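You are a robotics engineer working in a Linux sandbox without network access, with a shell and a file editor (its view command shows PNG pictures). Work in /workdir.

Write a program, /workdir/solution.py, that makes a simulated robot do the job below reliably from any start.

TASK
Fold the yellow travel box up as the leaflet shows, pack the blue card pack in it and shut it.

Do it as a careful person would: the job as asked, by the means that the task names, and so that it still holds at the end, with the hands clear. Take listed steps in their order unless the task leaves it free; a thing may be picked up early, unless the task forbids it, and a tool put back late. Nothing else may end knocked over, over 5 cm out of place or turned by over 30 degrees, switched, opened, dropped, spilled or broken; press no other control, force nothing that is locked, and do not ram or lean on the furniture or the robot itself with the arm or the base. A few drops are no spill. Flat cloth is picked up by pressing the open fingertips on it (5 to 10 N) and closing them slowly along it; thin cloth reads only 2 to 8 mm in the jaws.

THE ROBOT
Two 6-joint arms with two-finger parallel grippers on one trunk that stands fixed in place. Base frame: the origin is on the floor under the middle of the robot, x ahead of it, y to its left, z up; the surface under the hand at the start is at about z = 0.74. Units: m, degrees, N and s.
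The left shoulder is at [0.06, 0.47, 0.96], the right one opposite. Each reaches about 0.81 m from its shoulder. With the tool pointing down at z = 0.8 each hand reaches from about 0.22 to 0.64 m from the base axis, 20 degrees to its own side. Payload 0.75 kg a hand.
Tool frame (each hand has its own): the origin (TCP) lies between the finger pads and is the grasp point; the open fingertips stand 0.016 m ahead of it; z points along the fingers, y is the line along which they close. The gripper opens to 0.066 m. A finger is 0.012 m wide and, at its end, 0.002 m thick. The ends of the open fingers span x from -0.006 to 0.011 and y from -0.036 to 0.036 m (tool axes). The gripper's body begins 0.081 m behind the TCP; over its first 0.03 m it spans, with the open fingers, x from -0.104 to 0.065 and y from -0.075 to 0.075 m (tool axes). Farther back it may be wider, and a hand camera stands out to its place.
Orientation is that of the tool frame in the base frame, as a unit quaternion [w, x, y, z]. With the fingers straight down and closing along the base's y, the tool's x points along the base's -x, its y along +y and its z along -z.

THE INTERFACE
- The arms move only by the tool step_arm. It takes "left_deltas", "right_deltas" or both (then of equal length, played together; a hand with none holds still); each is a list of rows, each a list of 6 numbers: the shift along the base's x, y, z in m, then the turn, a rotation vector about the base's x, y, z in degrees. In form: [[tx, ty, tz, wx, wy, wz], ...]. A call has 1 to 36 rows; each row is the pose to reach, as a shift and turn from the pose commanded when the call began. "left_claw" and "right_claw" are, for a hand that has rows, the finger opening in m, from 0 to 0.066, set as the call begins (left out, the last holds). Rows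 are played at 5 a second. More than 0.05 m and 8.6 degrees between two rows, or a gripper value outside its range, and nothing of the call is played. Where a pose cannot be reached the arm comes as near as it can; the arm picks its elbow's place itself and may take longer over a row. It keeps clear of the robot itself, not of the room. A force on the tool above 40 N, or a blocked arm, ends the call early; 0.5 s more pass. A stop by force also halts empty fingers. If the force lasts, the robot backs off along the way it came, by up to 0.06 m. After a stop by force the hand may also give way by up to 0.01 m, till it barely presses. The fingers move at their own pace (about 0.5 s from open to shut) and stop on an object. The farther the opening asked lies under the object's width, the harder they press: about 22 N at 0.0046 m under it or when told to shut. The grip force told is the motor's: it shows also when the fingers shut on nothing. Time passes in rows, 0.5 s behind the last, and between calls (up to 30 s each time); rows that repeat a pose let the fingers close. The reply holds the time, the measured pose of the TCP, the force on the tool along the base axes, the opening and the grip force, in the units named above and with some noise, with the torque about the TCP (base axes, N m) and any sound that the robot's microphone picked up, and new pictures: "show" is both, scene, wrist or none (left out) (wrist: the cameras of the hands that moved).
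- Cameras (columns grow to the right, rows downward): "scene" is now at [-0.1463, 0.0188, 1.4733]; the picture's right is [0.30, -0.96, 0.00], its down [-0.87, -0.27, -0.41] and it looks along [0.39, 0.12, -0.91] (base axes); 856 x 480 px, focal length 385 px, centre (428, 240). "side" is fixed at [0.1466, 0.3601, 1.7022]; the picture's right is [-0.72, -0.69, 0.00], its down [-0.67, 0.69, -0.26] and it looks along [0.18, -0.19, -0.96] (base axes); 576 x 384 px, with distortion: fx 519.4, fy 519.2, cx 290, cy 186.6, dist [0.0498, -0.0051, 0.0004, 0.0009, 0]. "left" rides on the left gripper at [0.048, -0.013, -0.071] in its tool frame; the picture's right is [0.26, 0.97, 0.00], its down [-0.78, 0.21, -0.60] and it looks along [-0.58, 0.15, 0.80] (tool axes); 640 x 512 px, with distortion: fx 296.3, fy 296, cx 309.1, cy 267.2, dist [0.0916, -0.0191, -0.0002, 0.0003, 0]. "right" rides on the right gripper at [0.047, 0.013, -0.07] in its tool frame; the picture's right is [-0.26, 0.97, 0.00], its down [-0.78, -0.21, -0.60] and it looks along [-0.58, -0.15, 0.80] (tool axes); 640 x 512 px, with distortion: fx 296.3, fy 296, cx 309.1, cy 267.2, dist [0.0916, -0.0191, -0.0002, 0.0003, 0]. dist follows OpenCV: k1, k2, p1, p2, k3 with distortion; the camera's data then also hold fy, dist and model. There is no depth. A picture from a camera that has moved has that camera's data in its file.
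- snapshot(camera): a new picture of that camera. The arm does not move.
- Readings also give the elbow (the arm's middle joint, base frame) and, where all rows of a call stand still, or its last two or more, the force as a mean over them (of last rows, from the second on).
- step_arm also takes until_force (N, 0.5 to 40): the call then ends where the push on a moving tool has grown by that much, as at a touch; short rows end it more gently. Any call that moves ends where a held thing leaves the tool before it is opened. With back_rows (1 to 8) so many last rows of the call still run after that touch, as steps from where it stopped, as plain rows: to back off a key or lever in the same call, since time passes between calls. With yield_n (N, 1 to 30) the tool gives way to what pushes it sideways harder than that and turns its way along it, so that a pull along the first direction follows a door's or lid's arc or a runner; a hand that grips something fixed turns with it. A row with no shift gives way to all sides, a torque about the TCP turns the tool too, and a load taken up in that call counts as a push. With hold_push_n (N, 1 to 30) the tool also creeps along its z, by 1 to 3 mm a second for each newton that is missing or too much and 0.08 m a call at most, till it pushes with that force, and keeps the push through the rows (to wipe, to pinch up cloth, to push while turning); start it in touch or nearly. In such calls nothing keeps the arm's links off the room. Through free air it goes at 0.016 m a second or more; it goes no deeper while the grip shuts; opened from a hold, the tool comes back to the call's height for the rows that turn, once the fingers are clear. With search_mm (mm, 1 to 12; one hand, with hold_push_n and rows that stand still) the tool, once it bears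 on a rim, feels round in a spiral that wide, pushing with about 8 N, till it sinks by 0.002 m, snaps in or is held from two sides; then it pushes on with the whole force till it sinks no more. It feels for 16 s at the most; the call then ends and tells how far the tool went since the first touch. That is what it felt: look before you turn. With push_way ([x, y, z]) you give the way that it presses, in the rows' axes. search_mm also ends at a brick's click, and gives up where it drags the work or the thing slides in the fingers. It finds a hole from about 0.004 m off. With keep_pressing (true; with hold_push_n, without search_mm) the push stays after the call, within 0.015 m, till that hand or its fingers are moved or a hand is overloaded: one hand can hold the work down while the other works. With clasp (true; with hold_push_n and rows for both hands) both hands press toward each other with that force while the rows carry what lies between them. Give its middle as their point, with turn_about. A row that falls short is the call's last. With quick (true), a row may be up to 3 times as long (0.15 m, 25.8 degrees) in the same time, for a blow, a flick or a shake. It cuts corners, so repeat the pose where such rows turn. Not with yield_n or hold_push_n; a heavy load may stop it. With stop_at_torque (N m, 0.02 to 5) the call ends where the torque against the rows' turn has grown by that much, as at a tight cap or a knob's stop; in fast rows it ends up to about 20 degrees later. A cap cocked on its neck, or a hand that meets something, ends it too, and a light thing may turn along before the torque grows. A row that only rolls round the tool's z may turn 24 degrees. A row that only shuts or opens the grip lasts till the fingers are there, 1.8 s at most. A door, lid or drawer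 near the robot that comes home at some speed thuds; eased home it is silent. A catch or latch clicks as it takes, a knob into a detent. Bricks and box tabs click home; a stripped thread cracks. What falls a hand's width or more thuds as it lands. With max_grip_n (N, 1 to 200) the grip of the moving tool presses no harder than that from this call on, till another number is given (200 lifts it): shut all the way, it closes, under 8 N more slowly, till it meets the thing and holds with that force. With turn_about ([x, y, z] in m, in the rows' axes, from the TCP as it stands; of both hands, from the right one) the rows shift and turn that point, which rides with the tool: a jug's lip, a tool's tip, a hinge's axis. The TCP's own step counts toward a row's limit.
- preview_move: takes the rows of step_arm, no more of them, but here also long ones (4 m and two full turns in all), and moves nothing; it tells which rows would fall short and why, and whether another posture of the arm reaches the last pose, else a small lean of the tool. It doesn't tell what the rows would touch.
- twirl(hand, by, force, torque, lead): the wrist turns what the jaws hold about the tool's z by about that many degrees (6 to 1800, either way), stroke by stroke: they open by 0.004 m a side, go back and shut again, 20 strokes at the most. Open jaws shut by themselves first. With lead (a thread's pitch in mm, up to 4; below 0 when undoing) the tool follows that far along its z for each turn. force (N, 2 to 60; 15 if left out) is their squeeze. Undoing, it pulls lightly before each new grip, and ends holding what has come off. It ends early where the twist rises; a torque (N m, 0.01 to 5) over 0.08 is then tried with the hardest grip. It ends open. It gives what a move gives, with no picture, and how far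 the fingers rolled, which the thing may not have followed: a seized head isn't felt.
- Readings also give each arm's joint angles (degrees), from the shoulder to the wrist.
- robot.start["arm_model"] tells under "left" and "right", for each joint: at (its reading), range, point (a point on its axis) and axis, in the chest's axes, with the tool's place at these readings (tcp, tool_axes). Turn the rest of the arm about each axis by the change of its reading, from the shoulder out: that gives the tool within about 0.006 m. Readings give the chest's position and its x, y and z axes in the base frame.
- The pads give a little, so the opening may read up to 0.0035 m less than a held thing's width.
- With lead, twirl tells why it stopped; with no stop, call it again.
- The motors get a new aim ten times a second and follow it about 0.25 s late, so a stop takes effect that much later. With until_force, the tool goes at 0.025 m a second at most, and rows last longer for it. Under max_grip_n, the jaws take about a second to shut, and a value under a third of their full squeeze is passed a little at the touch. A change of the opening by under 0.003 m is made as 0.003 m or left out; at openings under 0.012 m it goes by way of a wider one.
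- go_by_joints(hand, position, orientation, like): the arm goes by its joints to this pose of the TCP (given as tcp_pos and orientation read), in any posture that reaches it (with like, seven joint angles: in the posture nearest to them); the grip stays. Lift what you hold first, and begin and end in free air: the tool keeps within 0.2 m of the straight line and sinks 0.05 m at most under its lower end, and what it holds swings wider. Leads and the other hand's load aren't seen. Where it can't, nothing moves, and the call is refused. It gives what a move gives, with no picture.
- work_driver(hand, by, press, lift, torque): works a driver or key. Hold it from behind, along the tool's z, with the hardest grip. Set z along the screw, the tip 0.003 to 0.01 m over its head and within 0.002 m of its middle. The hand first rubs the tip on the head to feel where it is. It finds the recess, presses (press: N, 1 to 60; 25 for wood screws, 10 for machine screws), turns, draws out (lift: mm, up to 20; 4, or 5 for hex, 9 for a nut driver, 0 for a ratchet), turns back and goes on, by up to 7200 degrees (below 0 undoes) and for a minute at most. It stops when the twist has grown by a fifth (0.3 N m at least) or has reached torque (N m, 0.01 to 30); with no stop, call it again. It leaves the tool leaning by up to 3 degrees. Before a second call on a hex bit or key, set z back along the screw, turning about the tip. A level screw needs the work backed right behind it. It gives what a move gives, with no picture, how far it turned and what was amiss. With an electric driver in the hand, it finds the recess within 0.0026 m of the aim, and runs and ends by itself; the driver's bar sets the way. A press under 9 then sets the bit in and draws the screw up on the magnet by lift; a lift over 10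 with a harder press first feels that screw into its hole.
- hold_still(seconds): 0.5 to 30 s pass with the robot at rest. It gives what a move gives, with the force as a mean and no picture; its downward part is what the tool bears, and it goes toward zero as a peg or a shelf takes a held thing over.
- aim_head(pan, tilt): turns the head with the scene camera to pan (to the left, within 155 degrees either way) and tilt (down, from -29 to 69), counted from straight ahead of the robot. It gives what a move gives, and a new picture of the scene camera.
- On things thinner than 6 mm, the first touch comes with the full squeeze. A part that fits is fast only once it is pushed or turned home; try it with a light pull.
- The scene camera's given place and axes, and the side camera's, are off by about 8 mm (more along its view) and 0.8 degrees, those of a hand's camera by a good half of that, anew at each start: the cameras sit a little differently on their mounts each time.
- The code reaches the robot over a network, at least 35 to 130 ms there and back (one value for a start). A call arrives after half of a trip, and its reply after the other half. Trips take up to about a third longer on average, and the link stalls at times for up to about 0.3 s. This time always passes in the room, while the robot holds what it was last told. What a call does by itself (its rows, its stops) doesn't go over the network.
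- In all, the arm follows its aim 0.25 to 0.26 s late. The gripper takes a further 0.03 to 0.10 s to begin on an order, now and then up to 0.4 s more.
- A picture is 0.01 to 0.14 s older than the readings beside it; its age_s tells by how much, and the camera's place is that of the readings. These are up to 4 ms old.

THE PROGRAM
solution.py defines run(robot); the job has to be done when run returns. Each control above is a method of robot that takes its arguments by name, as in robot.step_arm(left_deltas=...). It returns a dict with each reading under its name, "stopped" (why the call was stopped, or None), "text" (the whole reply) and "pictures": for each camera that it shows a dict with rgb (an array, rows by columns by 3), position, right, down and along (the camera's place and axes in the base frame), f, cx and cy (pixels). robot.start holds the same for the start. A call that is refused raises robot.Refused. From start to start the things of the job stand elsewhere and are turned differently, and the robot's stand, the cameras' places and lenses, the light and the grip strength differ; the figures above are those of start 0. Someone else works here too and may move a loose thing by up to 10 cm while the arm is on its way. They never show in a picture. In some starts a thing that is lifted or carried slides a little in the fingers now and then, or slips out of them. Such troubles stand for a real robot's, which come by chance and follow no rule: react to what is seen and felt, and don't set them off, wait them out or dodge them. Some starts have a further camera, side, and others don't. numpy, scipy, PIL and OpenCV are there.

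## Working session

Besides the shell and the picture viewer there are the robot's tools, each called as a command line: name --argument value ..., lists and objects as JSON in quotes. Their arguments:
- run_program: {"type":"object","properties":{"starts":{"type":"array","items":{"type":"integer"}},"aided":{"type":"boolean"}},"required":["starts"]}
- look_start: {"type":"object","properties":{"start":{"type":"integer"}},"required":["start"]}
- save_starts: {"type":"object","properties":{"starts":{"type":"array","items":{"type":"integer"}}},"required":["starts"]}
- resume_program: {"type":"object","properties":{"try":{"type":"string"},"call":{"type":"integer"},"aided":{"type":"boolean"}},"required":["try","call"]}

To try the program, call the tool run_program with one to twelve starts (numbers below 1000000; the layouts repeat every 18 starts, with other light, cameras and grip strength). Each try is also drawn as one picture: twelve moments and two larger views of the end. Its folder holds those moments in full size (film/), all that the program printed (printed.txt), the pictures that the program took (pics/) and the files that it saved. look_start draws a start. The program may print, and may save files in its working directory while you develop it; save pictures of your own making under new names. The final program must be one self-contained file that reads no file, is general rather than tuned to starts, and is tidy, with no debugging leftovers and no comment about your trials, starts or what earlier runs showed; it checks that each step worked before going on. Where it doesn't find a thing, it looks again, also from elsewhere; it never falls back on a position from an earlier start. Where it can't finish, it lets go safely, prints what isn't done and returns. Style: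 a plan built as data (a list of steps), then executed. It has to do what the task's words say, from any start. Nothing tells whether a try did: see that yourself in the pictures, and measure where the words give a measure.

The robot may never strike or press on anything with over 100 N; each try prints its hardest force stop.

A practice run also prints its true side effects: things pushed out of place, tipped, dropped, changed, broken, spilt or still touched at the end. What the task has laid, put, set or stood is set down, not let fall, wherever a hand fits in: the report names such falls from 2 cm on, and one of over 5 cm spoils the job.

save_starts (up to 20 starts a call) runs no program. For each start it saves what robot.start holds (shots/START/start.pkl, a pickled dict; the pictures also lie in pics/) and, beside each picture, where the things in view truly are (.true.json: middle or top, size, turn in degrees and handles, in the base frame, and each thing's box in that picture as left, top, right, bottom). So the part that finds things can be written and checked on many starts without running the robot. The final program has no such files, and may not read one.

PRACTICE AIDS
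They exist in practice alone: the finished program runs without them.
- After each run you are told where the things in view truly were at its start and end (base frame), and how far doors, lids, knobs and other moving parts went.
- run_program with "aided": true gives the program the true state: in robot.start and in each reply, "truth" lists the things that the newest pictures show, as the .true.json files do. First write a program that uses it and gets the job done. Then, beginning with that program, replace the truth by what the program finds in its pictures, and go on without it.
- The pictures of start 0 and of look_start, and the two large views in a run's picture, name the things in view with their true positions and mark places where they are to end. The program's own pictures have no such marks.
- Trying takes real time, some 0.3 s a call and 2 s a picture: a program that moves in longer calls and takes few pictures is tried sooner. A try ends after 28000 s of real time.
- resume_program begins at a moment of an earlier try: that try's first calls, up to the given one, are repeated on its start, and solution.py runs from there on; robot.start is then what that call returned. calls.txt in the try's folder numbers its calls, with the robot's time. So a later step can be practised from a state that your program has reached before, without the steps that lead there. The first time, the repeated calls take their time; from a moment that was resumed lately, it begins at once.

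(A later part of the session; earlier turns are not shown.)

```bash
cd /workdir; ls; wc -l src/*.py dev/*.py
```

```text
dev
geo.py
pics
runs
shots
solution.py
src
start0
   172 src/10_geometry.py
   109 src/20_box.py
   297 src/30_vision.py
    65 src/35_things.py
    55 src/38_room.py
   162 src/40_motion.py
   151 src/45_bench.py
   192 src/50_job.py
     6 dev/build.py
  1350 dev/core.py
    55 dev/dry.py
    14 dev/e1.py
    25 dev/e2.py
    30 dev/e3.py
    17 dev/e4.py
    16 dev/e5.py
    21 dev/e6.py
    25 dev/e7.py
    16 dev/e8.py
    31 dev/errfit.py
    12 dev/f1.py
    18 dev/f2.py
    19 dev/f3.py
    60 dev/fingfit.py
    75 dev/flatfit.py
    26 dev/fric.py
    14 dev/fric2.py
    22 dev/fv.py
   146 dev/harness.py
    46 dev/kin.py
    40 dev/lib0.py
    21 dev/ortho.py
    21 dev/playfit.py
    16 dev/plot.py
    19 dev/stiff.py
    16 dev/t1.py
    22 dev/t2.py
    12 dev/t3.py
    11 dev/t4.py
    24 dev/t5.py
  3449 total
```

```bash
cd /workdir; cat src/10_geometry.py src/20_box.py
```

```text
"""Folds the yellow travel box as the leaflet shows, packs the blue card pack and shuts the lid."""
from dataclasses import dataclass
from functools import lru_cache
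from itertools import product

import cv2
import numpy as np
from scipy.ndimage import map_coordinates
from scipy.optimize import minimize
from scipy.spatial import ConvexHull, cKDTree
from scipy.spatial.transform import Rotation

MM = 0.001
DEG = np.pi / 180
HANDS = ("left", "right")
SIDE = {"left": 1, "right": -1}
TABLE_Z = 0.74
X, Y, Z = np.eye(3)


class Failed(Exception):
    """A step could not be done."""


# ---------------------------------------------------------------- geometry

def turn(vector):
    """Rotation matrix of a rotation vector (radians)."""
    x, y, z = vector
    angle = np.sqrt(x * x + y * y + z * z)
    if angle < 1e-12:
        return np.eye(3)
    k = np.array([[0, -z, y], [z, 0, -x], [-y, x, 0]]) / angle
    return np.eye(3) + np.sin(angle) * k + (1 - np.cos(angle)) * k @ k


def rotvec(matrix):
    return Rotation.from_matrix(matrix).as_rotvec()


def unit(vector):
    vector = np.asarray(vector, float)
    return vector / np.linalg.norm(vector, axis=-1, keepdims=True)


class Pose:
    """A rigid transform; `a @ b` chains two of them and `a(points)` maps points."""

    def __init__(self, p=(0, 0, 0), R=np.eye(3)):
        self.p, self.R = np.array(p, float), np.array(R, float)

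    def __matmul__(self, other):
        return Pose(self.R @ other.p + self.p, self.R @ other.R)

    def __call__(self, points):
        return np.asarray(points) @ self.R.T + self.p

    def inverse(self):
        return Pose(-self.R.T @ self.p, self.R.T)

    def toward(self, other, share):
        return Pose(self.p + share * (other.p - self.p), turn(share * rotvec(other.R @ self.R.T)) @ self.R)

    def gap(self, other):
        return np.linalg.norm(other.p - self.p), np.linalg.norm(rotvec(other.R @ self.R.T))


def about(point, vector):
    """The turn by a rotation vector about a point."""
    R = turn(vector)
    return Pose(point - R @ point, R)


class Kinematics:
    """One arm's six joints, from the model that the robot gives."""
    JOINTS = [0, 1, 3, 4, 5, 6]

    def __init__(self, start, hand):
        model = start["arm_model"][hand]
        chest = Pose(start["chest position"], np.array(start["chest axes"]).T)
        self.zero = np.array(model["at"])[self.JOINTS] * DEG
        self.range = np.array(model["range"])[self.JOINTS] * DEG
        self.points = chest(np.array(model["point"])[self.JOINTS])
        self.axes = unit(np.array(model["axis"])[self.JOINTS] @ chest.R.T)
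        self.tool = chest @ Pose(model["tcp"], turn(rotvec(np.array(model["tool_axes"]).T)))

    def forward(self, q):
        """The tool's pose, and each joint's axis and a point on it."""
        link, axes, points = Pose(), [], []
        for axis, point, angle in zip(self.axes, self.points, q - self.zero):
            axes.append(link.R @ axis)
            points.append(link(point))
            link = link @ about(point, axis * angle)
        return link @ self.tool, np.array(axes), np.array(points)

    def pose(self, q):
        return self.forward(q)[0]

    def solve(self, goal, q):
        """The joint angles nearest to q that give the pose, and how far they miss it."""
        q = np.array(q, float)
        for _ in range(40):
            pose, axes, points = self.forward(q)
            miss = np.r_[goal.p - pose.p, 0.2 * rotvec(goal.R @ pose.R.T)]
            if np.abs(miss).max() < 1e-5:
                break
            J = np.vstack([np.cross(axes, pose.p - points).T, 0.2 * axes.T])
            step = np.linalg.solve(J.T @ J + 1e-5 * np.eye(6), J.T @ miss)
            q = np.clip(q + step * min(1, 0.3 / np.abs(step).max()), *self.range.T)
        return q, np.linalg.norm(miss)

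    def posture(self, goal):
        """The joint angles for a pose with the elbow up and the wrist bent down, and how far they miss it."""
        q = np.array([0, 20, 80, 0, 80, 0]) * DEG
        ahead, wanted = (point - self.points[0] for point in (self.pose(q).p, goal(-WRIST * Z)))
        q[0] = np.arctan2(np.cross(ahead, wanted) @ self.axes[0], ahead[:2] @ wanted[:2])
        tool, axes, _ = self.forward(q)
        upright = Pose(goal(-WRIST * Z) + WRIST * tool.R[:, 2], tool.R)
        q = self.solve(upright, q)[0]
        tool, axes, _ = self.forward(q)
        forearm, along = axes[3] * np.sign(axes[3] @ wanted), goal.R[:, 2]
        pitch_axis = np.cross(forearm, along) * np.sign(np.cross(forearm, tool.R[:, 2]) @ axes[4])
        q[3] += np.arctan2(np.cross(axes[4], pitch_axis) @ axes[3], axes[4] @ pitch_axis)
        q[4] = np.arccos(np.clip(forearm @ along, -1, 1))
        tool, axes, _ = self.forward(q)
        q[5] += np.arctan2(np.cross(tool.R[:, 0], goal.R[:, 0]) @ axes[5], tool.R[:, 0] @ goal.R[:, 0])
        return self.solve(goal, q)

    def ease(self, q):
        """How far the joints are from their limits, from a straight wrist and from a stretched elbow."""
        return min((self.range[:, 1] - q).min(), (q - self.range[:, 0]).min(), q[4] - 10 * DEG, q[2] - 20 * DEG)

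    def gravity(self, q):
        """Roughly the torque of the arm's weight on each joint (N m)."""
        pose, axes, points = self.forward(q)
        masses = [(1, 0.8, (points[1] + points[2]) / 2), (2, 0.35, 0.7 * points[2] + 0.3 * points[4]),
                  (3, 0.4, 0.25 * points[2] + 0.75 * points[4]), (4, 0.1, points[4]),
                  (5, 0.65, pose([-0.015, 0, -0.1]))]
        torque = np.zeros(6)
        for link, mass, place in masses:
            arms = np.cross(place - points[:link + 1], -9.81 * mass * Z)
            torque[:link + 1] += (axes[:link + 1] * arms).sum(1)
        return torque


# The gripper, in its tool frame.
TIP_Z = 16 * MM
TIP_X = 3.7 * MM
WRIST = 206 * MM
WIDE_OPEN = 0.066


def finger_corner(back, side, face, sign, width):
    """A corner of a finger's section `back` from its tip: side -1/+1 along x, face 0 inner, 1 outer."""
    x = -1.5 * MM - 0.34 * back if side < 0 else 8.9 * MM + 0.19 * back
    return np.array([x, sign * (width / 2 + (0.46 if face else 0.09) * back), TIP_Z - back])


def block(xs, ys, zs):
    return np.array([[x, y, z] for x in xs for y in ys for z in zs]) * MM


def gripper_parts(width):
    """Corners of the convex parts of a hand."""
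    parts = []
    for sign in (1, -1):
        inner = sign * (width / 2 / MM + np.array([5, 26]))
        parts.append(np.array([finger_corner(back, side, face, sign, width)
                               for back in (0, 48 * MM) for side in (-1, 1) for face in (0, 1)]))
        parts.append(np.vstack([parts[-1][4:], block((-22, 33), inner, (-42, -52)), block((-20, 20), inner, (-70,))]))
    return parts + [block((-28, 25), (-75, 75), (-100, -70)), block((-35, 35), (-38, 38), (-200, -100)),
                    block((-104, -28), (-24, 24), (-132, -86)), block((25, 66), (-26, 26), (-90, -64))]


# ---------------------------------------------------------------- the box
# Its frame: origin in the middle of the floor, u toward the lid, v to the left, w up. Outlines are in mm.

CARD = 1.6 * MM


@dataclass
class Panel:
    parent: str
    pivot: np.ndarray
    axis: np.ndarray
    outline: np.ndarray


def make_panels():
    def mirrored(half):
        return half + [(u, -v) for u, v in half[::-1]]

    def panel(parent, pivot, axis, outline):
        return Panel(parent, np.array([*pivot, 0]) * MM, axis, np.array(outline, float) * MM)

    ear = [(57.5, 88.4), (57.5, 135.5), (61, 139), (86.5, 139), (100, 114), (101.5, 88.4)]
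    panels = {
        "floor": panel(None, (0, 0), Z, mirrored([(-56, 90.6), (56, 90.6)])),
        "front": panel("floor", (-56, 0), Y, mirrored(
            [(-92, 1.5), (-93.5, 5.5), (-97.5, 9.5), (-103, 11), (-103, 88.4), (-56, 88.4)])),
        "back": panel("floor", (56, 0), -Y, mirrored([(56, 88.4), (103, 88.4), (103, 82.8)])),
        "lid": panel("back", (103, 0), -Y, mirrored([(103, 82.8), (212.7, 82.8), (212.7, 77)])),
        "tuck": panel("lid", (212.7, 0), -Y, mirrored([(212.7, 77), (235, 77), (245, 74), (252, 67), (254.7, 57)])),
    }
    for hand, sign in SIDE.items():
        for name, parent, hinge, outline in [
            ("front ear", "front", 88.4, [(-u, v) for u, v in ear]),
            ("back ear", "back", 88.4, ear),
            ("outer", "floor", 90.6, [(-55.3, 90.6), (-55.3, 137.8), (55.3, 137.8), (55.3, 90.6)]),
            ("top", hand + " outer", 137.8, [(-54.5, 137.8), (-54.5, 142.6), (54.5, 142.6), (54.5, 137.8)]),
            ("inner", hand + " top", 142.6, [(-54.3, 142.6), (-51.5, 188), (51.5, 188), (54.3, 142.6)]),
            ("wing", "lid", 82.8, [(104.5, 82.8), (107, 92), (115.5, 102), (130, 112.5), (155, 120.5),
                                   (196.5, 120.5), (209.5, 82.8)]),
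        ]:
            panels[f"{hand} {name}"] = panel(parent, (0, sign * hinge), sign * X, [(u, sign * v) for u, v in outline])
    return panels


PANELS = make_panels()
NAMES = list(PANELS)
CREASES = NAMES[1:]
SLOTS = [np.array([(a * 18, b * 83), (a * 42, b * 83), (a * 42, b * 87), (a * 18, b * 87)]) * MM
         for a in (1, -1) for b in (1, -1)]


def carried_by(name):
    """The creases that move a panel."""
    return [] if name == "floor" else [name] + carried_by(PANELS[name].parent)


def fold(frame, angles):
    """Each panel's pose, for the box's frame and its creases' angles."""
    poses = {"floor": frame}
    for name in CREASES:
        panel = PANELS[name]
        poses[name] = poses[panel.parent] @ about(panel.pivot, panel.axis * angles.get(name, 0))
    return poses


class Blank:
    """The flat blank as a map of panels, and points along the panels' rims."""
    CELL = 0.25 * MM
    CORNER = np.array([-110, -200]) * MM

    def __init__(self):
        self.map = np.full((1600, 1500), -1, np.int32)
        loops = [(k, PANELS[name].outline) for k, name in enumerate(NAMES)] + [(-1, slot) for slot in SLOTS]
        for label, loop in loops:
            cv2.fillPoly(self.map, [np.int32(np.round((loop - self.CORNER) / self.CELL))], label)
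        rims = []
        for label, loop in loops:
            for a, b in zip(loop, np.roll(loop, -1, 0)):
                count = int(np.linalg.norm(b - a) / (3 * MM))
                normal = unit([b[1] - a[1], a[0] - b[0]])
                for share in (np.arange(count) + 0.5) / max(count, 1):
                    point = a + share * (b - a)
                    out = normal if self.label(point - 0.6 * MM * normal) == max(label, 0) else -normal
                    beyond = self.label(point + 0.6 * MM * out)
                    if beyond < max(label, 0):
                        rims.append((max(label, 0), beyond, *point, 0, *out, 0))
        rims = np.array(rims)
        self.panel, self.hinged = rims[:, 0].astype(int), rims[:, 1] >= 0
        self.point, self.normal = rims[:, 2:5], rims[:, 5:]

    def label(self, points):
        cells = np.nan_to_num((np.asarray(points)[..., :2] - self.CORNER) / self.CELL + 0.5)
        cells = np.clip(cells, 0, [1499, 1599]).astype(int)
        return self.map[cells[..., 1], cells[..., 0]]

    def cast(self, poses, origin, rays):
        """The first panel that each ray meets (-1 for none), and how far off."""
        label, reach = np.full(rays.shape[:-1], -1), np.full(rays.shape[:-1], np.inf)
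        for k, name in enumerate(NAMES):
            start, way = poses[name].inverse()(origin), rays @ poses[name].R
            length = -start[2] / np.where(np.abs(way[..., 2]) < 1e-9, 1e-9, way[..., 2])
            hit = (length > 0) & (length < reach) & (self.label(start + length[..., None] * way) == k)
            label[hit], reach[hit] = k, length[hit]
        return label, reach


BLANK = Blank()
```

```bash
cd /workdir; cat src/40_motion.py src/45_bench.py
```

```text
# ---------------------------------------------------------------- moving

POINT_DOWN = np.diag([-1.0, 1, -1])


class Arm:
    """Keeps one arm's commanded joints, and leads them by their friction and sag."""
    FRICTION = np.array([0.3, 0.18, 0.25, 0.17, 0.15, 0.3]) * DEG
    FRICTION_PER_NM = np.array([0, 0.08, 0.06, 0, 0, 0]) * DEG
    SAG_PER_NM = np.array([0, 0.176, 0.155, 0.75, 0.5, 0]) * DEG
    GIVE_PER_NM = np.array([0.72, 0.22, 0.26, 1.1, 1.1, 0]) * DEG

    def __init__(self, start, hand):
        self.hand, self.kinematics = hand, Kinematics(start, hand)
        self.read(start)
        self.anchor()

    def read(self, reply):
        w, *xyz = reply[self.hand + "_orientation"]
        pose = Pose(reply[self.hand + "_tcp_pos"], Rotation.from_quat([*xyz, w]).as_matrix())
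        rough = np.array(reply[self.hand + "_joint angles"])[Kinematics.JOINTS] * DEG
        self.joints = self.kinematics.solve(pose, rough)[0]
        self.width = reply[self.hand + "_grip_width"]
        self.force = np.array(reply[self.hand + "_contact_force"])

    def anchor(self):
        """Takes the measured pose as the commanded one."""
        self.aim, self.command = self.joints, self.kinematics.pose(self.joints)
        self.lead, self.strain, self.push = np.zeros(6), np.zeros(6), np.zeros(3)

    def commands(self, path):
        """The poses to command so that the joints pass through the given angles, pushing with the given forces."""
        poses = []
        for q, push in path:
            tool, axes, points = self.kinematics.forward(q)
            torque, weight = np.cross(axes, tool(TIP_Z * Z) - points) @ push, self.kinematics.gravity(q)
            strain = self.GIVE_PER_NM * torque
            self.lead = np.clip(self.lead + (q + strain - self.aim - self.strain) / (0.15 * DEG), -1, 1)
            self.aim, self.strain, self.push = q, strain, push
            friction = self.FRICTION + self.FRICTION_PER_NM * np.abs(weight - torque)
            poses.append(self.kinematics.pose(q + strain - self.SAG_PER_NM * weight + friction * self.lead))
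        return poses


def row_marks(spans):
    """For legs that take so many seconds: each row's leg, and how far along it the row lies."""
    times = np.r_[0, np.cumsum(np.maximum(spans, 1e-3))]
    marks = np.interp(np.linspace(0, times[-1], int(np.ceil(5 * times[-1])) + 1)[1:], times, range(len(times)))
    legs = np.minimum(marks.astype(int), len(spans) - 1)
    return list(zip(legs, marks - legs))


class Rig:
    """The robot, moved in true places of the base frame."""

    def __init__(self, robot):
        self.robot = robot
        self.arms = {hand: Arm(robot.start, hand) for hand in HANDS}
        self.belief = Belief({hand: arm.kinematics for hand, arm in self.arms.items()})

    def take(self, reply):
        for arm in self.arms.values():
            arm.read(reply)
        self.reply = reply

    def tool(self, hand):
        """Where the hand is."""
        return self.belief.tool(hand, self.arms[hand].joints)

    def aim(self, hand):
        """Where the hand was last sent."""
        return self.belief.tool(hand, self.arms[hand].aim)

    def view(self, camera, reply=None):
        reply = reply or self.robot.snapshot(camera=camera)
        return View(camera, reply["pictures"][camera], {hand: arm.joints for hand, arm in self.arms.items()},
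                    {hand: arm.width for hand, arm in self.arms.items()})

    def jump(self, hand, pose):
        """Goes by the joints to a pose as read, after which the commanded pose is known exactly."""
        arm = self.arms[hand]
        *xyz, w = Rotation.from_matrix(pose.R).as_quat()
        self.take(self.robot.go_by_joints(hand=hand, position=pose.p.tolist(), orientation=[float(v) for v in (w, *xyz)]))
        arm.anchor()
        arm.command = pose

    def joints(self, hand):
        """The true angles that the joints were last sent to."""
        return self.arms[hand].aim + self.belief.x[Belief.OFFSETS[hand]]

    def move(self, paths, speed=0.1, spin=30, **options):
        """Takes each hand, in step, through its list of poses, each with the force to push there if any."""
        count = max(len(path) for path in paths.values())
        legs, pushes = {}, {}
        for hand, path in paths.items():
            stops = [(self.aim(hand), self.arms[hand].push), *path, *[path[-1]] * (count - len(path))]
            legs[hand] = [stop[0] if isinstance(stop, tuple) else stop for stop in stops]
            pushes[hand] = np.array([stop[1] if isinstance(stop, tuple) else np.zeros(3) for stop in stops], float)
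        spans = [[max(*(legs[hand][k].gap(legs[hand][k + 1]) / np.array([speed, spin * DEG])),
                      np.linalg.norm(pushes[hand][k + 1] - pushes[hand][k]) / 12) for k in range(count)]
                 for hand in paths]
        rows = {hand: [] for hand in paths}
        for hand, leg in legs.items():
            q = self.joints(hand)
            for k, share in row_marks(np.max(spans, 0)):
                q, miss = self.arms[hand].kinematics.solve(leg[k].toward(leg[k + 1], share), q)
                if miss > 4 * MM:
                    raise Failed(f"the {hand} hand cannot reach {leg[k + 1].p.round(3)}")
                rows[hand].append((q, pushes[hand][k] + share * (pushes[hand][k + 1] - pushes[hand][k])))
        self.follow(rows, **options)

    def swing(self, hand, route, **options):
        """Takes a free hand through closely spaced joint angles."""
        poses = [self.arms[hand].kinematics.pose(q) for q in route]
        spans = [max(*(a.gap(b) / np.array([0.18, 36 * DEG])), np.abs(step).max() / (45 * DEG))
                 for a, b, step in zip(poses, poses[1:], np.diff(route, axis=0))]
        rows = [(route[k] + share * (route[k + 1] - route[k]), np.zeros(3)) for k, share in row_marks(spans)]
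        self.follow({hand: rows}, **options)

    def follow(self, rows, grip=None, pause=0, **options):
        commands = {}
        for hand, path in rows.items():
            path = [(q - self.belief.x[Belief.OFFSETS[hand]], push) for q, push in path + path[-1:] * pause]
            commands[hand] = self.arms[hand].commands(path)
        options |= {hand + "_claw": float(width) for hand, width in (grip or {}).items()}
        total = len(next(iter(commands.values())))
        for first in range(0, total, 36):
            call = {name: value for name, value in options.items() if name != "show" or first + 36 >= total}
            for hand, poses in commands.items():
                arm, part = self.arms[hand], poses[first:first + 36]
                call[hand + "_deltas"] = [[*(pose.p - arm.command.p).tolist(),
                                           *(rotvec(pose.R @ arm.command.R.T) / DEG).tolist()] for pose in part]
                arm.command = part[-1]
            self.take(self.robot.step_arm(**call))
            if self.reply["stopped"]:
                for arm in self.arms.values():
                    arm.anchor()
                raise Failed("a move was stopped: " + str(self.reply["stopped"]))


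def hand_at(point, R, finger=0, width=0):
    """The tool's pose that puts a fingertip (finger +1 or -1; 0: between both) at a point."""
    return Pose(np.asarray(point) - R @ [TIP_X, finger * width / 2, TIP_Z], R)


def attitude(heading, lean=0, toward=0):
    """Fingers down, turned by `heading`; then the wrist leans by `lean` toward the bearing `toward` (degrees)."""
    return turn(lean * DEG * np.array([-np.sin(toward * DEG), np.cos(toward * DEG), 0])) @ turn(heading * DEG * Z) @ POINT_DOWN


def raised(pose, height):
    return Pose(pose.p + height * Z, pose.R)


def drawn_back(pose, length):
    return Pose(pose.p - length * pose.R[:, 2], pose.R)


def other(hand):
    return HANDS[1 - HANDS.index(hand)]


# ---------------------------------------------------------------- working at the table

def parking(hand):
    return Pose([0.3, 0.36 * SIDE[hand], 0.96], attitude(-30 * SIDE[hand]))


def pressing_attitudes(hand):
    """Ways to stand a hand on its fingertips, each with a cost."""
    side = SIDE[hand]
    leans = [(0, 0)] + list(product((15, 30, 45), (90, 55, 125, 160)))
    return [(lean * 0.08 * MM + abs(heading + 45) * 0.01 * MM, attitude(heading * side, lean, toward * side))
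            for (lean, toward), heading in product(leans, range(-180, 180, 45))]


class Bench(Rig):
    """The robot with what it knows of the things on the table."""

    def __init__(self, robot):
        super().__init__(robot)
        self.pack, self.leaflet, self.holder = None, np.zeros((0, 3)), None

    def body(self, hand):
        return arm_cloud(self.arms[hand].kinematics, self.joints(hand), self.arms[hand].width)

    def surroundings(self):
        heights = np.arange(0, 0.25, SPACING)[:, None, None]
        leaflet = (self.leaflet + heights * [0.15, 0, 1]).reshape(-1, 3)
        return np.vstack([ROBOT_PLATE, leaflet] + ([self.pack(surface(PACK))] if self.pack else []))

    def box(self, changes=None):
        """The box's cloud, with some creases at other angles (degrees) than now."""
        angles = self.belief.angles() | {name: angle * DEG for name, angle in (changes or {}).items()}
        return box_cloud(self.belief.frame(), angles)

    def track(self, hand, poses):
        """The joint angles along a list of poses, and the least ease on the way."""
        kinematics = self.arms[hand].kinematics
        q, miss = kinematics.posture(poses[0])
        route = [q]
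        for pose in poses[1:]:
            q, more = kinematics.solve(pose, q)
            route, miss = route + [q], max(miss, more)
        return route, min(map(kinematics.ease, route)) if miss < 0.5 * MM else -1

    def choose(self, hand, ways, width, room, least=6 * MM):
        """Of ways (cost, poses, result), the result of the one that is best in reach and in the clear."""
        best, choice = -np.inf, None
        for cost, poses, result in sorted(ways, key=lambda way: way[0]):
            if AMPLE - cost <= best:
                break
            clear = min(room.clearance(pose(gripper_cloud(round(width, 2), False))) for pose in poses)
            if clear < least or clear - cost <= best:
                continue
            route, ease = self.track(hand, poses)
            if ease < 0:
                continue
            clear = min(room.clearance(arm_cloud(self.arms[hand].kinematics, q, width, False)) for q in route)
            score = clear - cost - 0.6 * MM * max(0, 15 - ease / DEG)
            if clear >= least and score > best:
                best, choice, self.chosen = score, result, (clear, cost, ease / DEG)
        if choice is None:
            raise Failed(f"the {hand} hand has no room to work")
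        return choice

    def travel(self, hand, pose, width=None, **options):
        """Takes a free hand to a pose by a clear way."""
        arm = self.arms[hand]
        widest = arm.width if width is None else max(width, arm.width)
        room = Room(self.surroundings(), self.box(), self.body(other(hand)))
        start, (goal, miss) = self.joints(hand), arm.kinematics.posture(pose)
        if miss > 2 * MM:
            raise Failed(f"the {hand} hand cannot reach {pose.p.round(3)}")

        def clearance(q):
            return room.clearance(arm_cloud(arm.kinematics, q, widest))

        def exits(q):
            here = arm.kinematics.pose(q)
            ways = [[], [drawn_back(here, 0.05)], [raised(here, 0.06)], [raised(here, 0.13)]]
            ways += [[first, Pose(first.p + [-0.02, 0.1 * SIDE[hand], 0.03], first.R)] for first in ways[1] + ways[2]]
            ways += [way + [parking(hand)] for way in ways[:4]]
            tracks = [[q] + [arm.kinematics.posture(stop)[0] for stop in way] for way in ways]
            return [track for track in tracks if np.abs(np.diff(track[:2], axis=0)).sum() < 3 or len(track) == 2]

        def length(stops):
            return (np.abs(np.diff(stops, axis=0)) * [3, 3, 3, 1, 1, 1]).max(1).sum() + 0.05 * len(stops)

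        @lru_cache
        def leg(a, b):
            steps = np.linspace(a, b, 2 + int(length([a, b]) / (6 * DEG)))
            return steps, min(map(clearance, steps))

        enough = min(18 * MM, clearance(start) - 2 * MM, clearance(goal) - 2 * MM)
        best = (-np.inf, None)
        for stops in sorted((a + b[::-1] for a, b in product(exits(start), exits(goal))), key=length):
            legs = [leg(tuple(a), tuple(b)) for a, b in zip(stops, stops[1:])]
            clear = min(clear for _, clear in legs)
            if clear > best[0]:
                best = (clear, np.vstack([steps for steps, _ in legs]))
            if clear >= enough:
                break
        if best[0] < min(enough, 7 * MM):
            raise Failed(f"the {hand} hand has no clear way")
        self.swing(hand, best[1], grip=None if width is None else {hand: width}, **options)

    def on_box(self, pose, force=(0, 0, 0)):
        """A stop given in the box's frame."""
        frame = self.belief.frame()
        return frame @ pose, frame.R @ force

    def picture(self, camera):
        fresh = camera in self.reply.get("pictures", {})
        return self.view(camera, self.reply if fresh else None)

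    def look(self, camera, slid=2 * MM):
        view = self.picture(camera)
        self.belief.doubt(slid, slid / 0.12)
        return self.belief.fit(view, self.belief.box_edges)

    def let_go(self):
        """Lifts the hand that holds the box down."""
        hand, self.holder = self.holder, None
        if hand:
            here = self.aim(hand)
            self.move({hand: [raised(here, 2 * MM), drawn_back(raised(here, 12 * MM), 15 * MM)]}, speed=0.06)

    def park(self, hand):
        if self.holder == hand:
            self.let_go()
        if self.aim(hand).gap(parking(hand))[0] > 0.03:
            self.travel(hand, parking(hand))

    def hold(self, hand, *clouds, force=18, us=(-15, -30, 0)):
        """Presses the box's floor down with one hand, clear of the given clouds."""
        room = Room(self.surroundings(), self.box(), *clouds)
        if self.holder == hand and room.clearance(arm_cloud(self.arms[hand].kinematics, self.joints(hand), 0, False)) > 14 * MM:
            return
        self.let_go()
        frame, ways = self.belief.frame(), []
        for (k, u), v, (cost, R) in product(enumerate(us), (45, 65, 25, 0), pressing_attitudes(hand)):
            spot = hand_at(np.array([u, v * SIDE[hand], 1]) * MM, R)
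            ways.append((cost + k * MM + abs(v - 45) * 0.05 * MM, [frame @ spot], spot))
        spot = self.choose(hand, ways, 0, room)
        if Room(self.body(other(hand))).clearance((frame @ spot)(gripper_cloud(0))) < AMPLE:
            self.park(other(hand))
        self.travel(hand, frame @ drawn_back(spot, 30 * MM), 0, show="wrist")
        self.look(hand)
        self.move({hand: [self.on_box(drawn_back(spot, 5 * MM)), self.on_box(spot, -force * Z)]}, speed=0.04)
        self.holder = hand
```

```bash
cd /workdir; cat src/50_job.py src/38_room.py
```

```text
# ---------------------------------------------------------------- the job

WORK_SPOT = np.array([0.37, 0.04])
PACK_SPOT = np.array([0.36, -0.25])


def bearing(degrees):
    return np.array([np.cos(degrees * DEG), np.sin(degrees * DEG), 0])


def against_edge(point, tangent, along, flip, back):
    """The pose that lays the inner face of the open hand's outer finger on an edge, `back` from the fingertip."""
    outward = unit(np.cross(along, tangent))
    R = np.array([flip * np.cross(outward, along), flip * outward, along]).T
    return Pose(point - R @ [TIP_X, flip * (WIDE_OPEN / 2 + 0.09 * back), TIP_Z - back], R)


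@dataclass
class Flap:
    """A flap to be lifted by an edge. The tables go by its crease's angle."""
    crease: str
    edge: tuple
    out: float
    slide: float
    torque: float
    lean: dict
    back: dict
    squeeze: dict

    def stop(self, angle, flip, lean=None, shift=(0, 0, 0), back=None):
        """The hand's pose and push with the edge swung up by an angle."""
        def table(values):
            return np.interp(angle, list(values), list(values.values()))

        panel, out = PANELS[self.crease], bearing(self.out)
        swing = about(panel.pivot, panel.axis * angle * DEG)
        edge = np.array([*self.edge, 0]) * MM
        lean = (table(self.lean) if lean is None else lean) * DEG
        pose = against_edge(swing(edge + shift), swing.R @ np.cross(Z, out), -np.sin(lean) * out - np.cos(lean) * Z,
                            flip, (table(self.back) if back is None else back) * MM)
        lever = np.linalg.norm(np.cross(panel.axis, edge - panel.pivot))
        return pose, swing.R @ (self.torque / lever * min(1, 0.25 + angle / 16) * Z - table(self.squeeze) * out)


class Folder(Bench):
    def survey(self):
        for hand in HANDS:
            self.jump(hand, parking(hand))
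        self.take(self.robot.aim_head(pan=5, tilt=55))
        view = self.picture("scene")
        score, x, y, yaw = find_blank(self.belief, view)
        self.belief.place(x, y, yaw, 20 * MM, 2 * DEG)
        self.belief.fit(view, self.belief.box_edges)
        self.pack = find_pack(self.belief, view)[1]
        self.leaflet = find_leaflet(self.belief, view)

    def calibrate_roughly(self):
        for hand in HANDS:
            side, frame = SIDE[hand], self.belief.frame()
            spots = [hand_at(frame.p + [0.03, side * away, 0.15], attitude(-20 * side, lean, 100 * side))
                     for away, lean in ((0.05, 10), (0.1, 20), (0.15, 30), (0.2, 35))]
            room = Room(self.surroundings(), self.body(other(hand)))
            self.travel(hand, self.choose(hand, [(k * MM, [spot], spot) for k, spot in enumerate(spots)], WIDE_OPEN, room),
                        WIDE_OPEN, show="wrist")
            view = self.picture(hand)
            self.belief.fit(view, self.belief.finger_edges)
            self.belief.fit(view, self.belief.box_edges)
            self.park(hand)
        view = self.picture("scene")
        self.pack = find_pack(self.belief, view)[1]
        self.leaflet = find_leaflet(self.belief, view)

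    def calibrate(self):
        for hand in HANDS:
            side = SIDE[hand]
            for point, R in (((-10, 130, 70), attitude(-90 * side, 25, 80 * side)), ((40, 120, 60), attitude(0, 35, 80 * side)),
                             ((0, 130, 70), attitude(-170 * side, 10, 90 * side))):
                self.travel(hand, self.belief.frame() @ hand_at(np.array(point) * [1, side, 1] * MM, R), WIDE_OPEN, show="wrist")
                self.look(hand, 0)

    def clear_pack(self):
        hand = "right"
        for _ in range(3):
            if self.pack.p[1] < PACK_SPOT[1] + 0.02:
                return
            R = attitude(30, 10, -90)
            self.travel(hand, hand_at(self.pack.p + 0.09 * Z, R), WIDE_OPEN, show="wrist")
            self.pack = find_pack(self.belief, self.picture(hand))[1]
            start, end = (hand_at([*place[:2], TABLE_Z + 24 * MM], R) for place in (self.pack.p, PACK_SPOT))
            self.move({hand: [raised(start, 0.03), raised(start, 6 * MM)]}, grip={hand: 0})
            pull = 2 * unit(end.p - start.p) - 6 * Z
            self.move({hand: [(start, -6 * Z), (start, pull), (end, pull), (end, -4 * Z)]}, speed=0.06)
            self.move({hand: [raised(end, 0.01), raised(end, 0.07)]})
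            self.move({hand: [raised(end, 0.09)]}, grip={hand: WIDE_OPEN}, pause=2, show="wrist")
            self.pack = find_pack(self.belief, self.picture(hand))[1]

    def drag_box(self, x, spots):
        for _ in range(3):
            frame = self.belief.frame()
            goal = Pose([x, WORK_SPOT[1], frame.p[2]])
            shift, turned = frame.gap(goal)
            if shift < 15 * MM and turned < 5 * DEG:
                return
            self.let_go()
            frames, grips = [frame.toward(goal, share) for share in (0, 0.5, 1)], {}
            room = Room(self.surroundings(), *[box_cloud(each, self.belief.angles()) for each in frames])
            for hand in HANDS:
                ways = []
                for (k, (u, v)), (cost, R) in product(enumerate(spots), pressing_attitudes(hand)):
                    grip = hand_at(np.array([u, v * SIDE[hand], 1]) * MM, R)
                    ways.append((cost + k * 2 * MM, [each @ grip for each in frames], grip))
                grips[hand] = self.choose(hand, ways, 0, room)
                self.travel(hand, raised(frame @ grips[hand], 0.04), 0, show="wrist")
                self.look(hand)
            frame = self.belief.frame()
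            frames = [frame.toward(goal, share) for share in np.linspace(0, 1, 5)]
            self.move({hand: [raised(frame @ grip, 5 * MM), (frame @ grip, -6 * Z)] for hand, grip in grips.items()}, speed=0.04)
            paths = {}
            for hand, grip in grips.items():
                pull = 2 * unit((goal @ grip).p - (frame @ grip).p) - 6 * Z
                paths[hand] = [(each @ grip, pull) for each in frames] + [(goal @ grip, -6 * Z)]
            self.move(paths, speed=0.05, spin=15)
            ends = [self.tool(hand)(TIP_Z * Z + TIP_X * X) for hand in HANDS]
            self.move({hand: [raised(self.aim(hand), 4 * MM), raised(self.aim(hand), 0.07)] for hand in HANDS}, show="wrist")
            self.belief.place(*goal.p[:2], 0, 10 * MM, 4 * DEG)
            for hand in HANDS:
                self.look(hand, 0)

    def plan_lift(self, hand, flaps, angles):
        """Picks the flap and the way round for the hand, and has the other hand hold the box clear of its path."""
        frame, ways = self.belief.frame(), []
        for cost, flap, flip in flaps:
            poses = [frame @ stop[0] for stop in [flap.stop(0, flip, lean=4)] + [flap.stop(angle, flip) for angle in angles]]
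            ways.append((cost, poses, (flap, flip, poses)))
        flap, flip, poses = self.choose(hand, ways, WIDE_OPEN, Room(self.surroundings()))
        swept = [arm_cloud(self.arms[hand].kinematics, q, WIDE_OPEN) for q in self.track(hand, poses)[0]]
        self.hold(other(hand), *swept, *[self.box({flap.crease: angle}) for angle in angles])
        return flap, flip

    def scoop(self, hand, flap, flip):
        """Works a fingertip under the flap's edge. Returns how far under it got."""
        out = bearing(flap.out)
        along = np.cross(Z, out) * np.sign(flap.slide)
        start = -abs(flap.slide)

        def stop(lean, way, away, height, push=0, down=0, drag=0):
            pose = flap.stop(0, flip, lean, (way * along + away * out + (height - 1) * Z) * MM, 0)[0]
            return self.on_box(pose, drag * along - push * out - down * Z)

        def felt(lean):
            tip = [TIP_X, flip * WIDE_OPEN / 2, TIP_Z]
            miss = self.belief.frame().R.T @ (self.tool(hand)(tip) - stop(lean, 0, 0, 0)[0](tip)) / MM
            return miss @ along, miss @ out, miss[2]

        self.travel(hand, stop(4, start, 10, 25)[0], WIDE_OPEN, show="wrist")
        self.look(hand)
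        self.move({hand: [stop(4, start, 6, 8)]})
        self.move({hand: [stop(4, start, 5, 0, 0, 4), stop(4, start, 0, 0, 6.5, 4)]}, speed=0.02)
        way, away, table = felt(4)
        self.note("edge %.1f %.1f %.1f" % felt(4))
        self.move({hand: [stop(4, way, away, table, 4, 1), stop(4, way, away, table + 4, 4, -0.5)]}, speed=0.008)
        self.note("nudged %.1f %.1f %.1f" % felt(4))
        self.move({hand: [stop(4, way, away + 1, table + 3), stop(4, way, away + 7, table + 4)]}, speed=0.012)
        self.note("dropped %.1f %.1f %.1f" % felt(4))
        self.move({hand: [stop(10, start, away + 5, table, 0, 4), stop(10, start, away, table, 6, 4)]}, speed=0.02)
        self.note("second %.1f %.1f %.1f" % felt(10))
        lean = flap.lean[0]
        self.move({hand: [stop(12, start * 0.8, away, table, 5, 3, 4), stop(lean, 0, away - 4, table, 5, 2, 4)]},
                  speed=0.015, spin=15, show="wrist")
        self.look(hand)
        self.note("wedged %.1f %.1f %.1f" % felt(lean))
        return -felt(lean)[1]

    def note(self, tag):
        pass


def wing_flap(side):
    return Flap("back", (165, 120.5 * side), 90 * side, 22 * side, 0.19, lean={0: 35, 15: 45}, back={0: 5, 30: 8, 70: 15},
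                squeeze={15: 3, 45: 2, 70: 0})


def front_flap(v):
    return Flap("front", (-102, v), 180, 22 * np.sign(v), 0.19, lean={0: 28, 40: 25, 85: 0}, back={0: 5, 35: 6, 80: 14},
                squeeze={25: 4, 50: 2, 70: 0})


def side_flap(hand):
    return Flap(hand + " outer", (-10, 187.5 * SIDE[hand]), 90 * SIDE[hand], 20 * SIDE[hand], 0.12, lean={0: 30, 30: 30, 85: 5},
                back={0: 6, 35: 7, 80: 14}, squeeze={10: 3, 30: 2, 60: 0})


# ---------------------------------------------------------------- keeping clear
# Bodies are clouds of points on their surfaces.

SPACING = 9 * MM
AMPLE = 25 * MM


def surface(corners):
    """Points all over a convex body."""
    points = []
    for a, b, c in corners[ConvexHull(corners).simplices]:
        count = int(np.linalg.norm([b - a, c - a, c - b], axis=1).max() / (0.7 * SPACING)) + 1
        i, j = np.triu_indices(count + 1)
        points.append(a + (np.outer(j - i, b - a) + np.outer(i, c - a)) / count)
    points = np.vstack(points)
    return np.vstack([corners, points[np.unique(np.round(points / SPACING), axis=0, return_index=True)[1]]])


@lru_cache
def gripper_cloud(width, tips=True):
    cloud = np.vstack([surface(part) for part in gripper_parts(width)])
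    return cloud if tips else cloud[cloud[:, 2] < -25 * MM]


def arm_cloud(kinematics, q, width, tips=True):
    """The hand and the forearm."""
    tool, axes, points = kinematics.forward(q)
    along = unit(points[4] - points[3])
    ring = np.array([turn(k * 30 * DEG * along) @ axes[4] for k in range(12)]) * 36 * MM
    forearm = points[4] + np.arange(-0.25, 0.04, 0.014)[:, None, None] * along + ring
    return np.vstack([tool(gripper_cloud(round(width, 2), tips)), forearm.reshape(-1, 3)])


PANEL_CLOUDS = {name: surface(np.vstack([np.c_[panel.outline, np.full(len(panel.outline), height)]
                                         for height in (-CARD / 2, CARD / 2)])) for name, panel in PANELS.items()}
ROBOT_PLATE = surface(block((130, 172), (-450, 450), (812, 836)))


def box_cloud(frame, angles):
    """Those parts of the box that stand off the table."""
    cloud = np.vstack([pose(PANEL_CLOUDS[name]) for name, pose in fold(frame, angles).items()])
    return cloud[cloud[:, 2] > frame.p[2] + 8 * MM]


class Room:
    """Things to keep clear of, the table included."""

    def __init__(self, *clouds):
        self.tree = cKDTree(np.vstack(clouds))

    def clearance(self, cloud):
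        return min(self.tree.query(cloud, distance_upper_bound=AMPLE)[0].min(), AMPLE,
                   cloud[:, 2].min() - TABLE_Z + 5 * MM)
```

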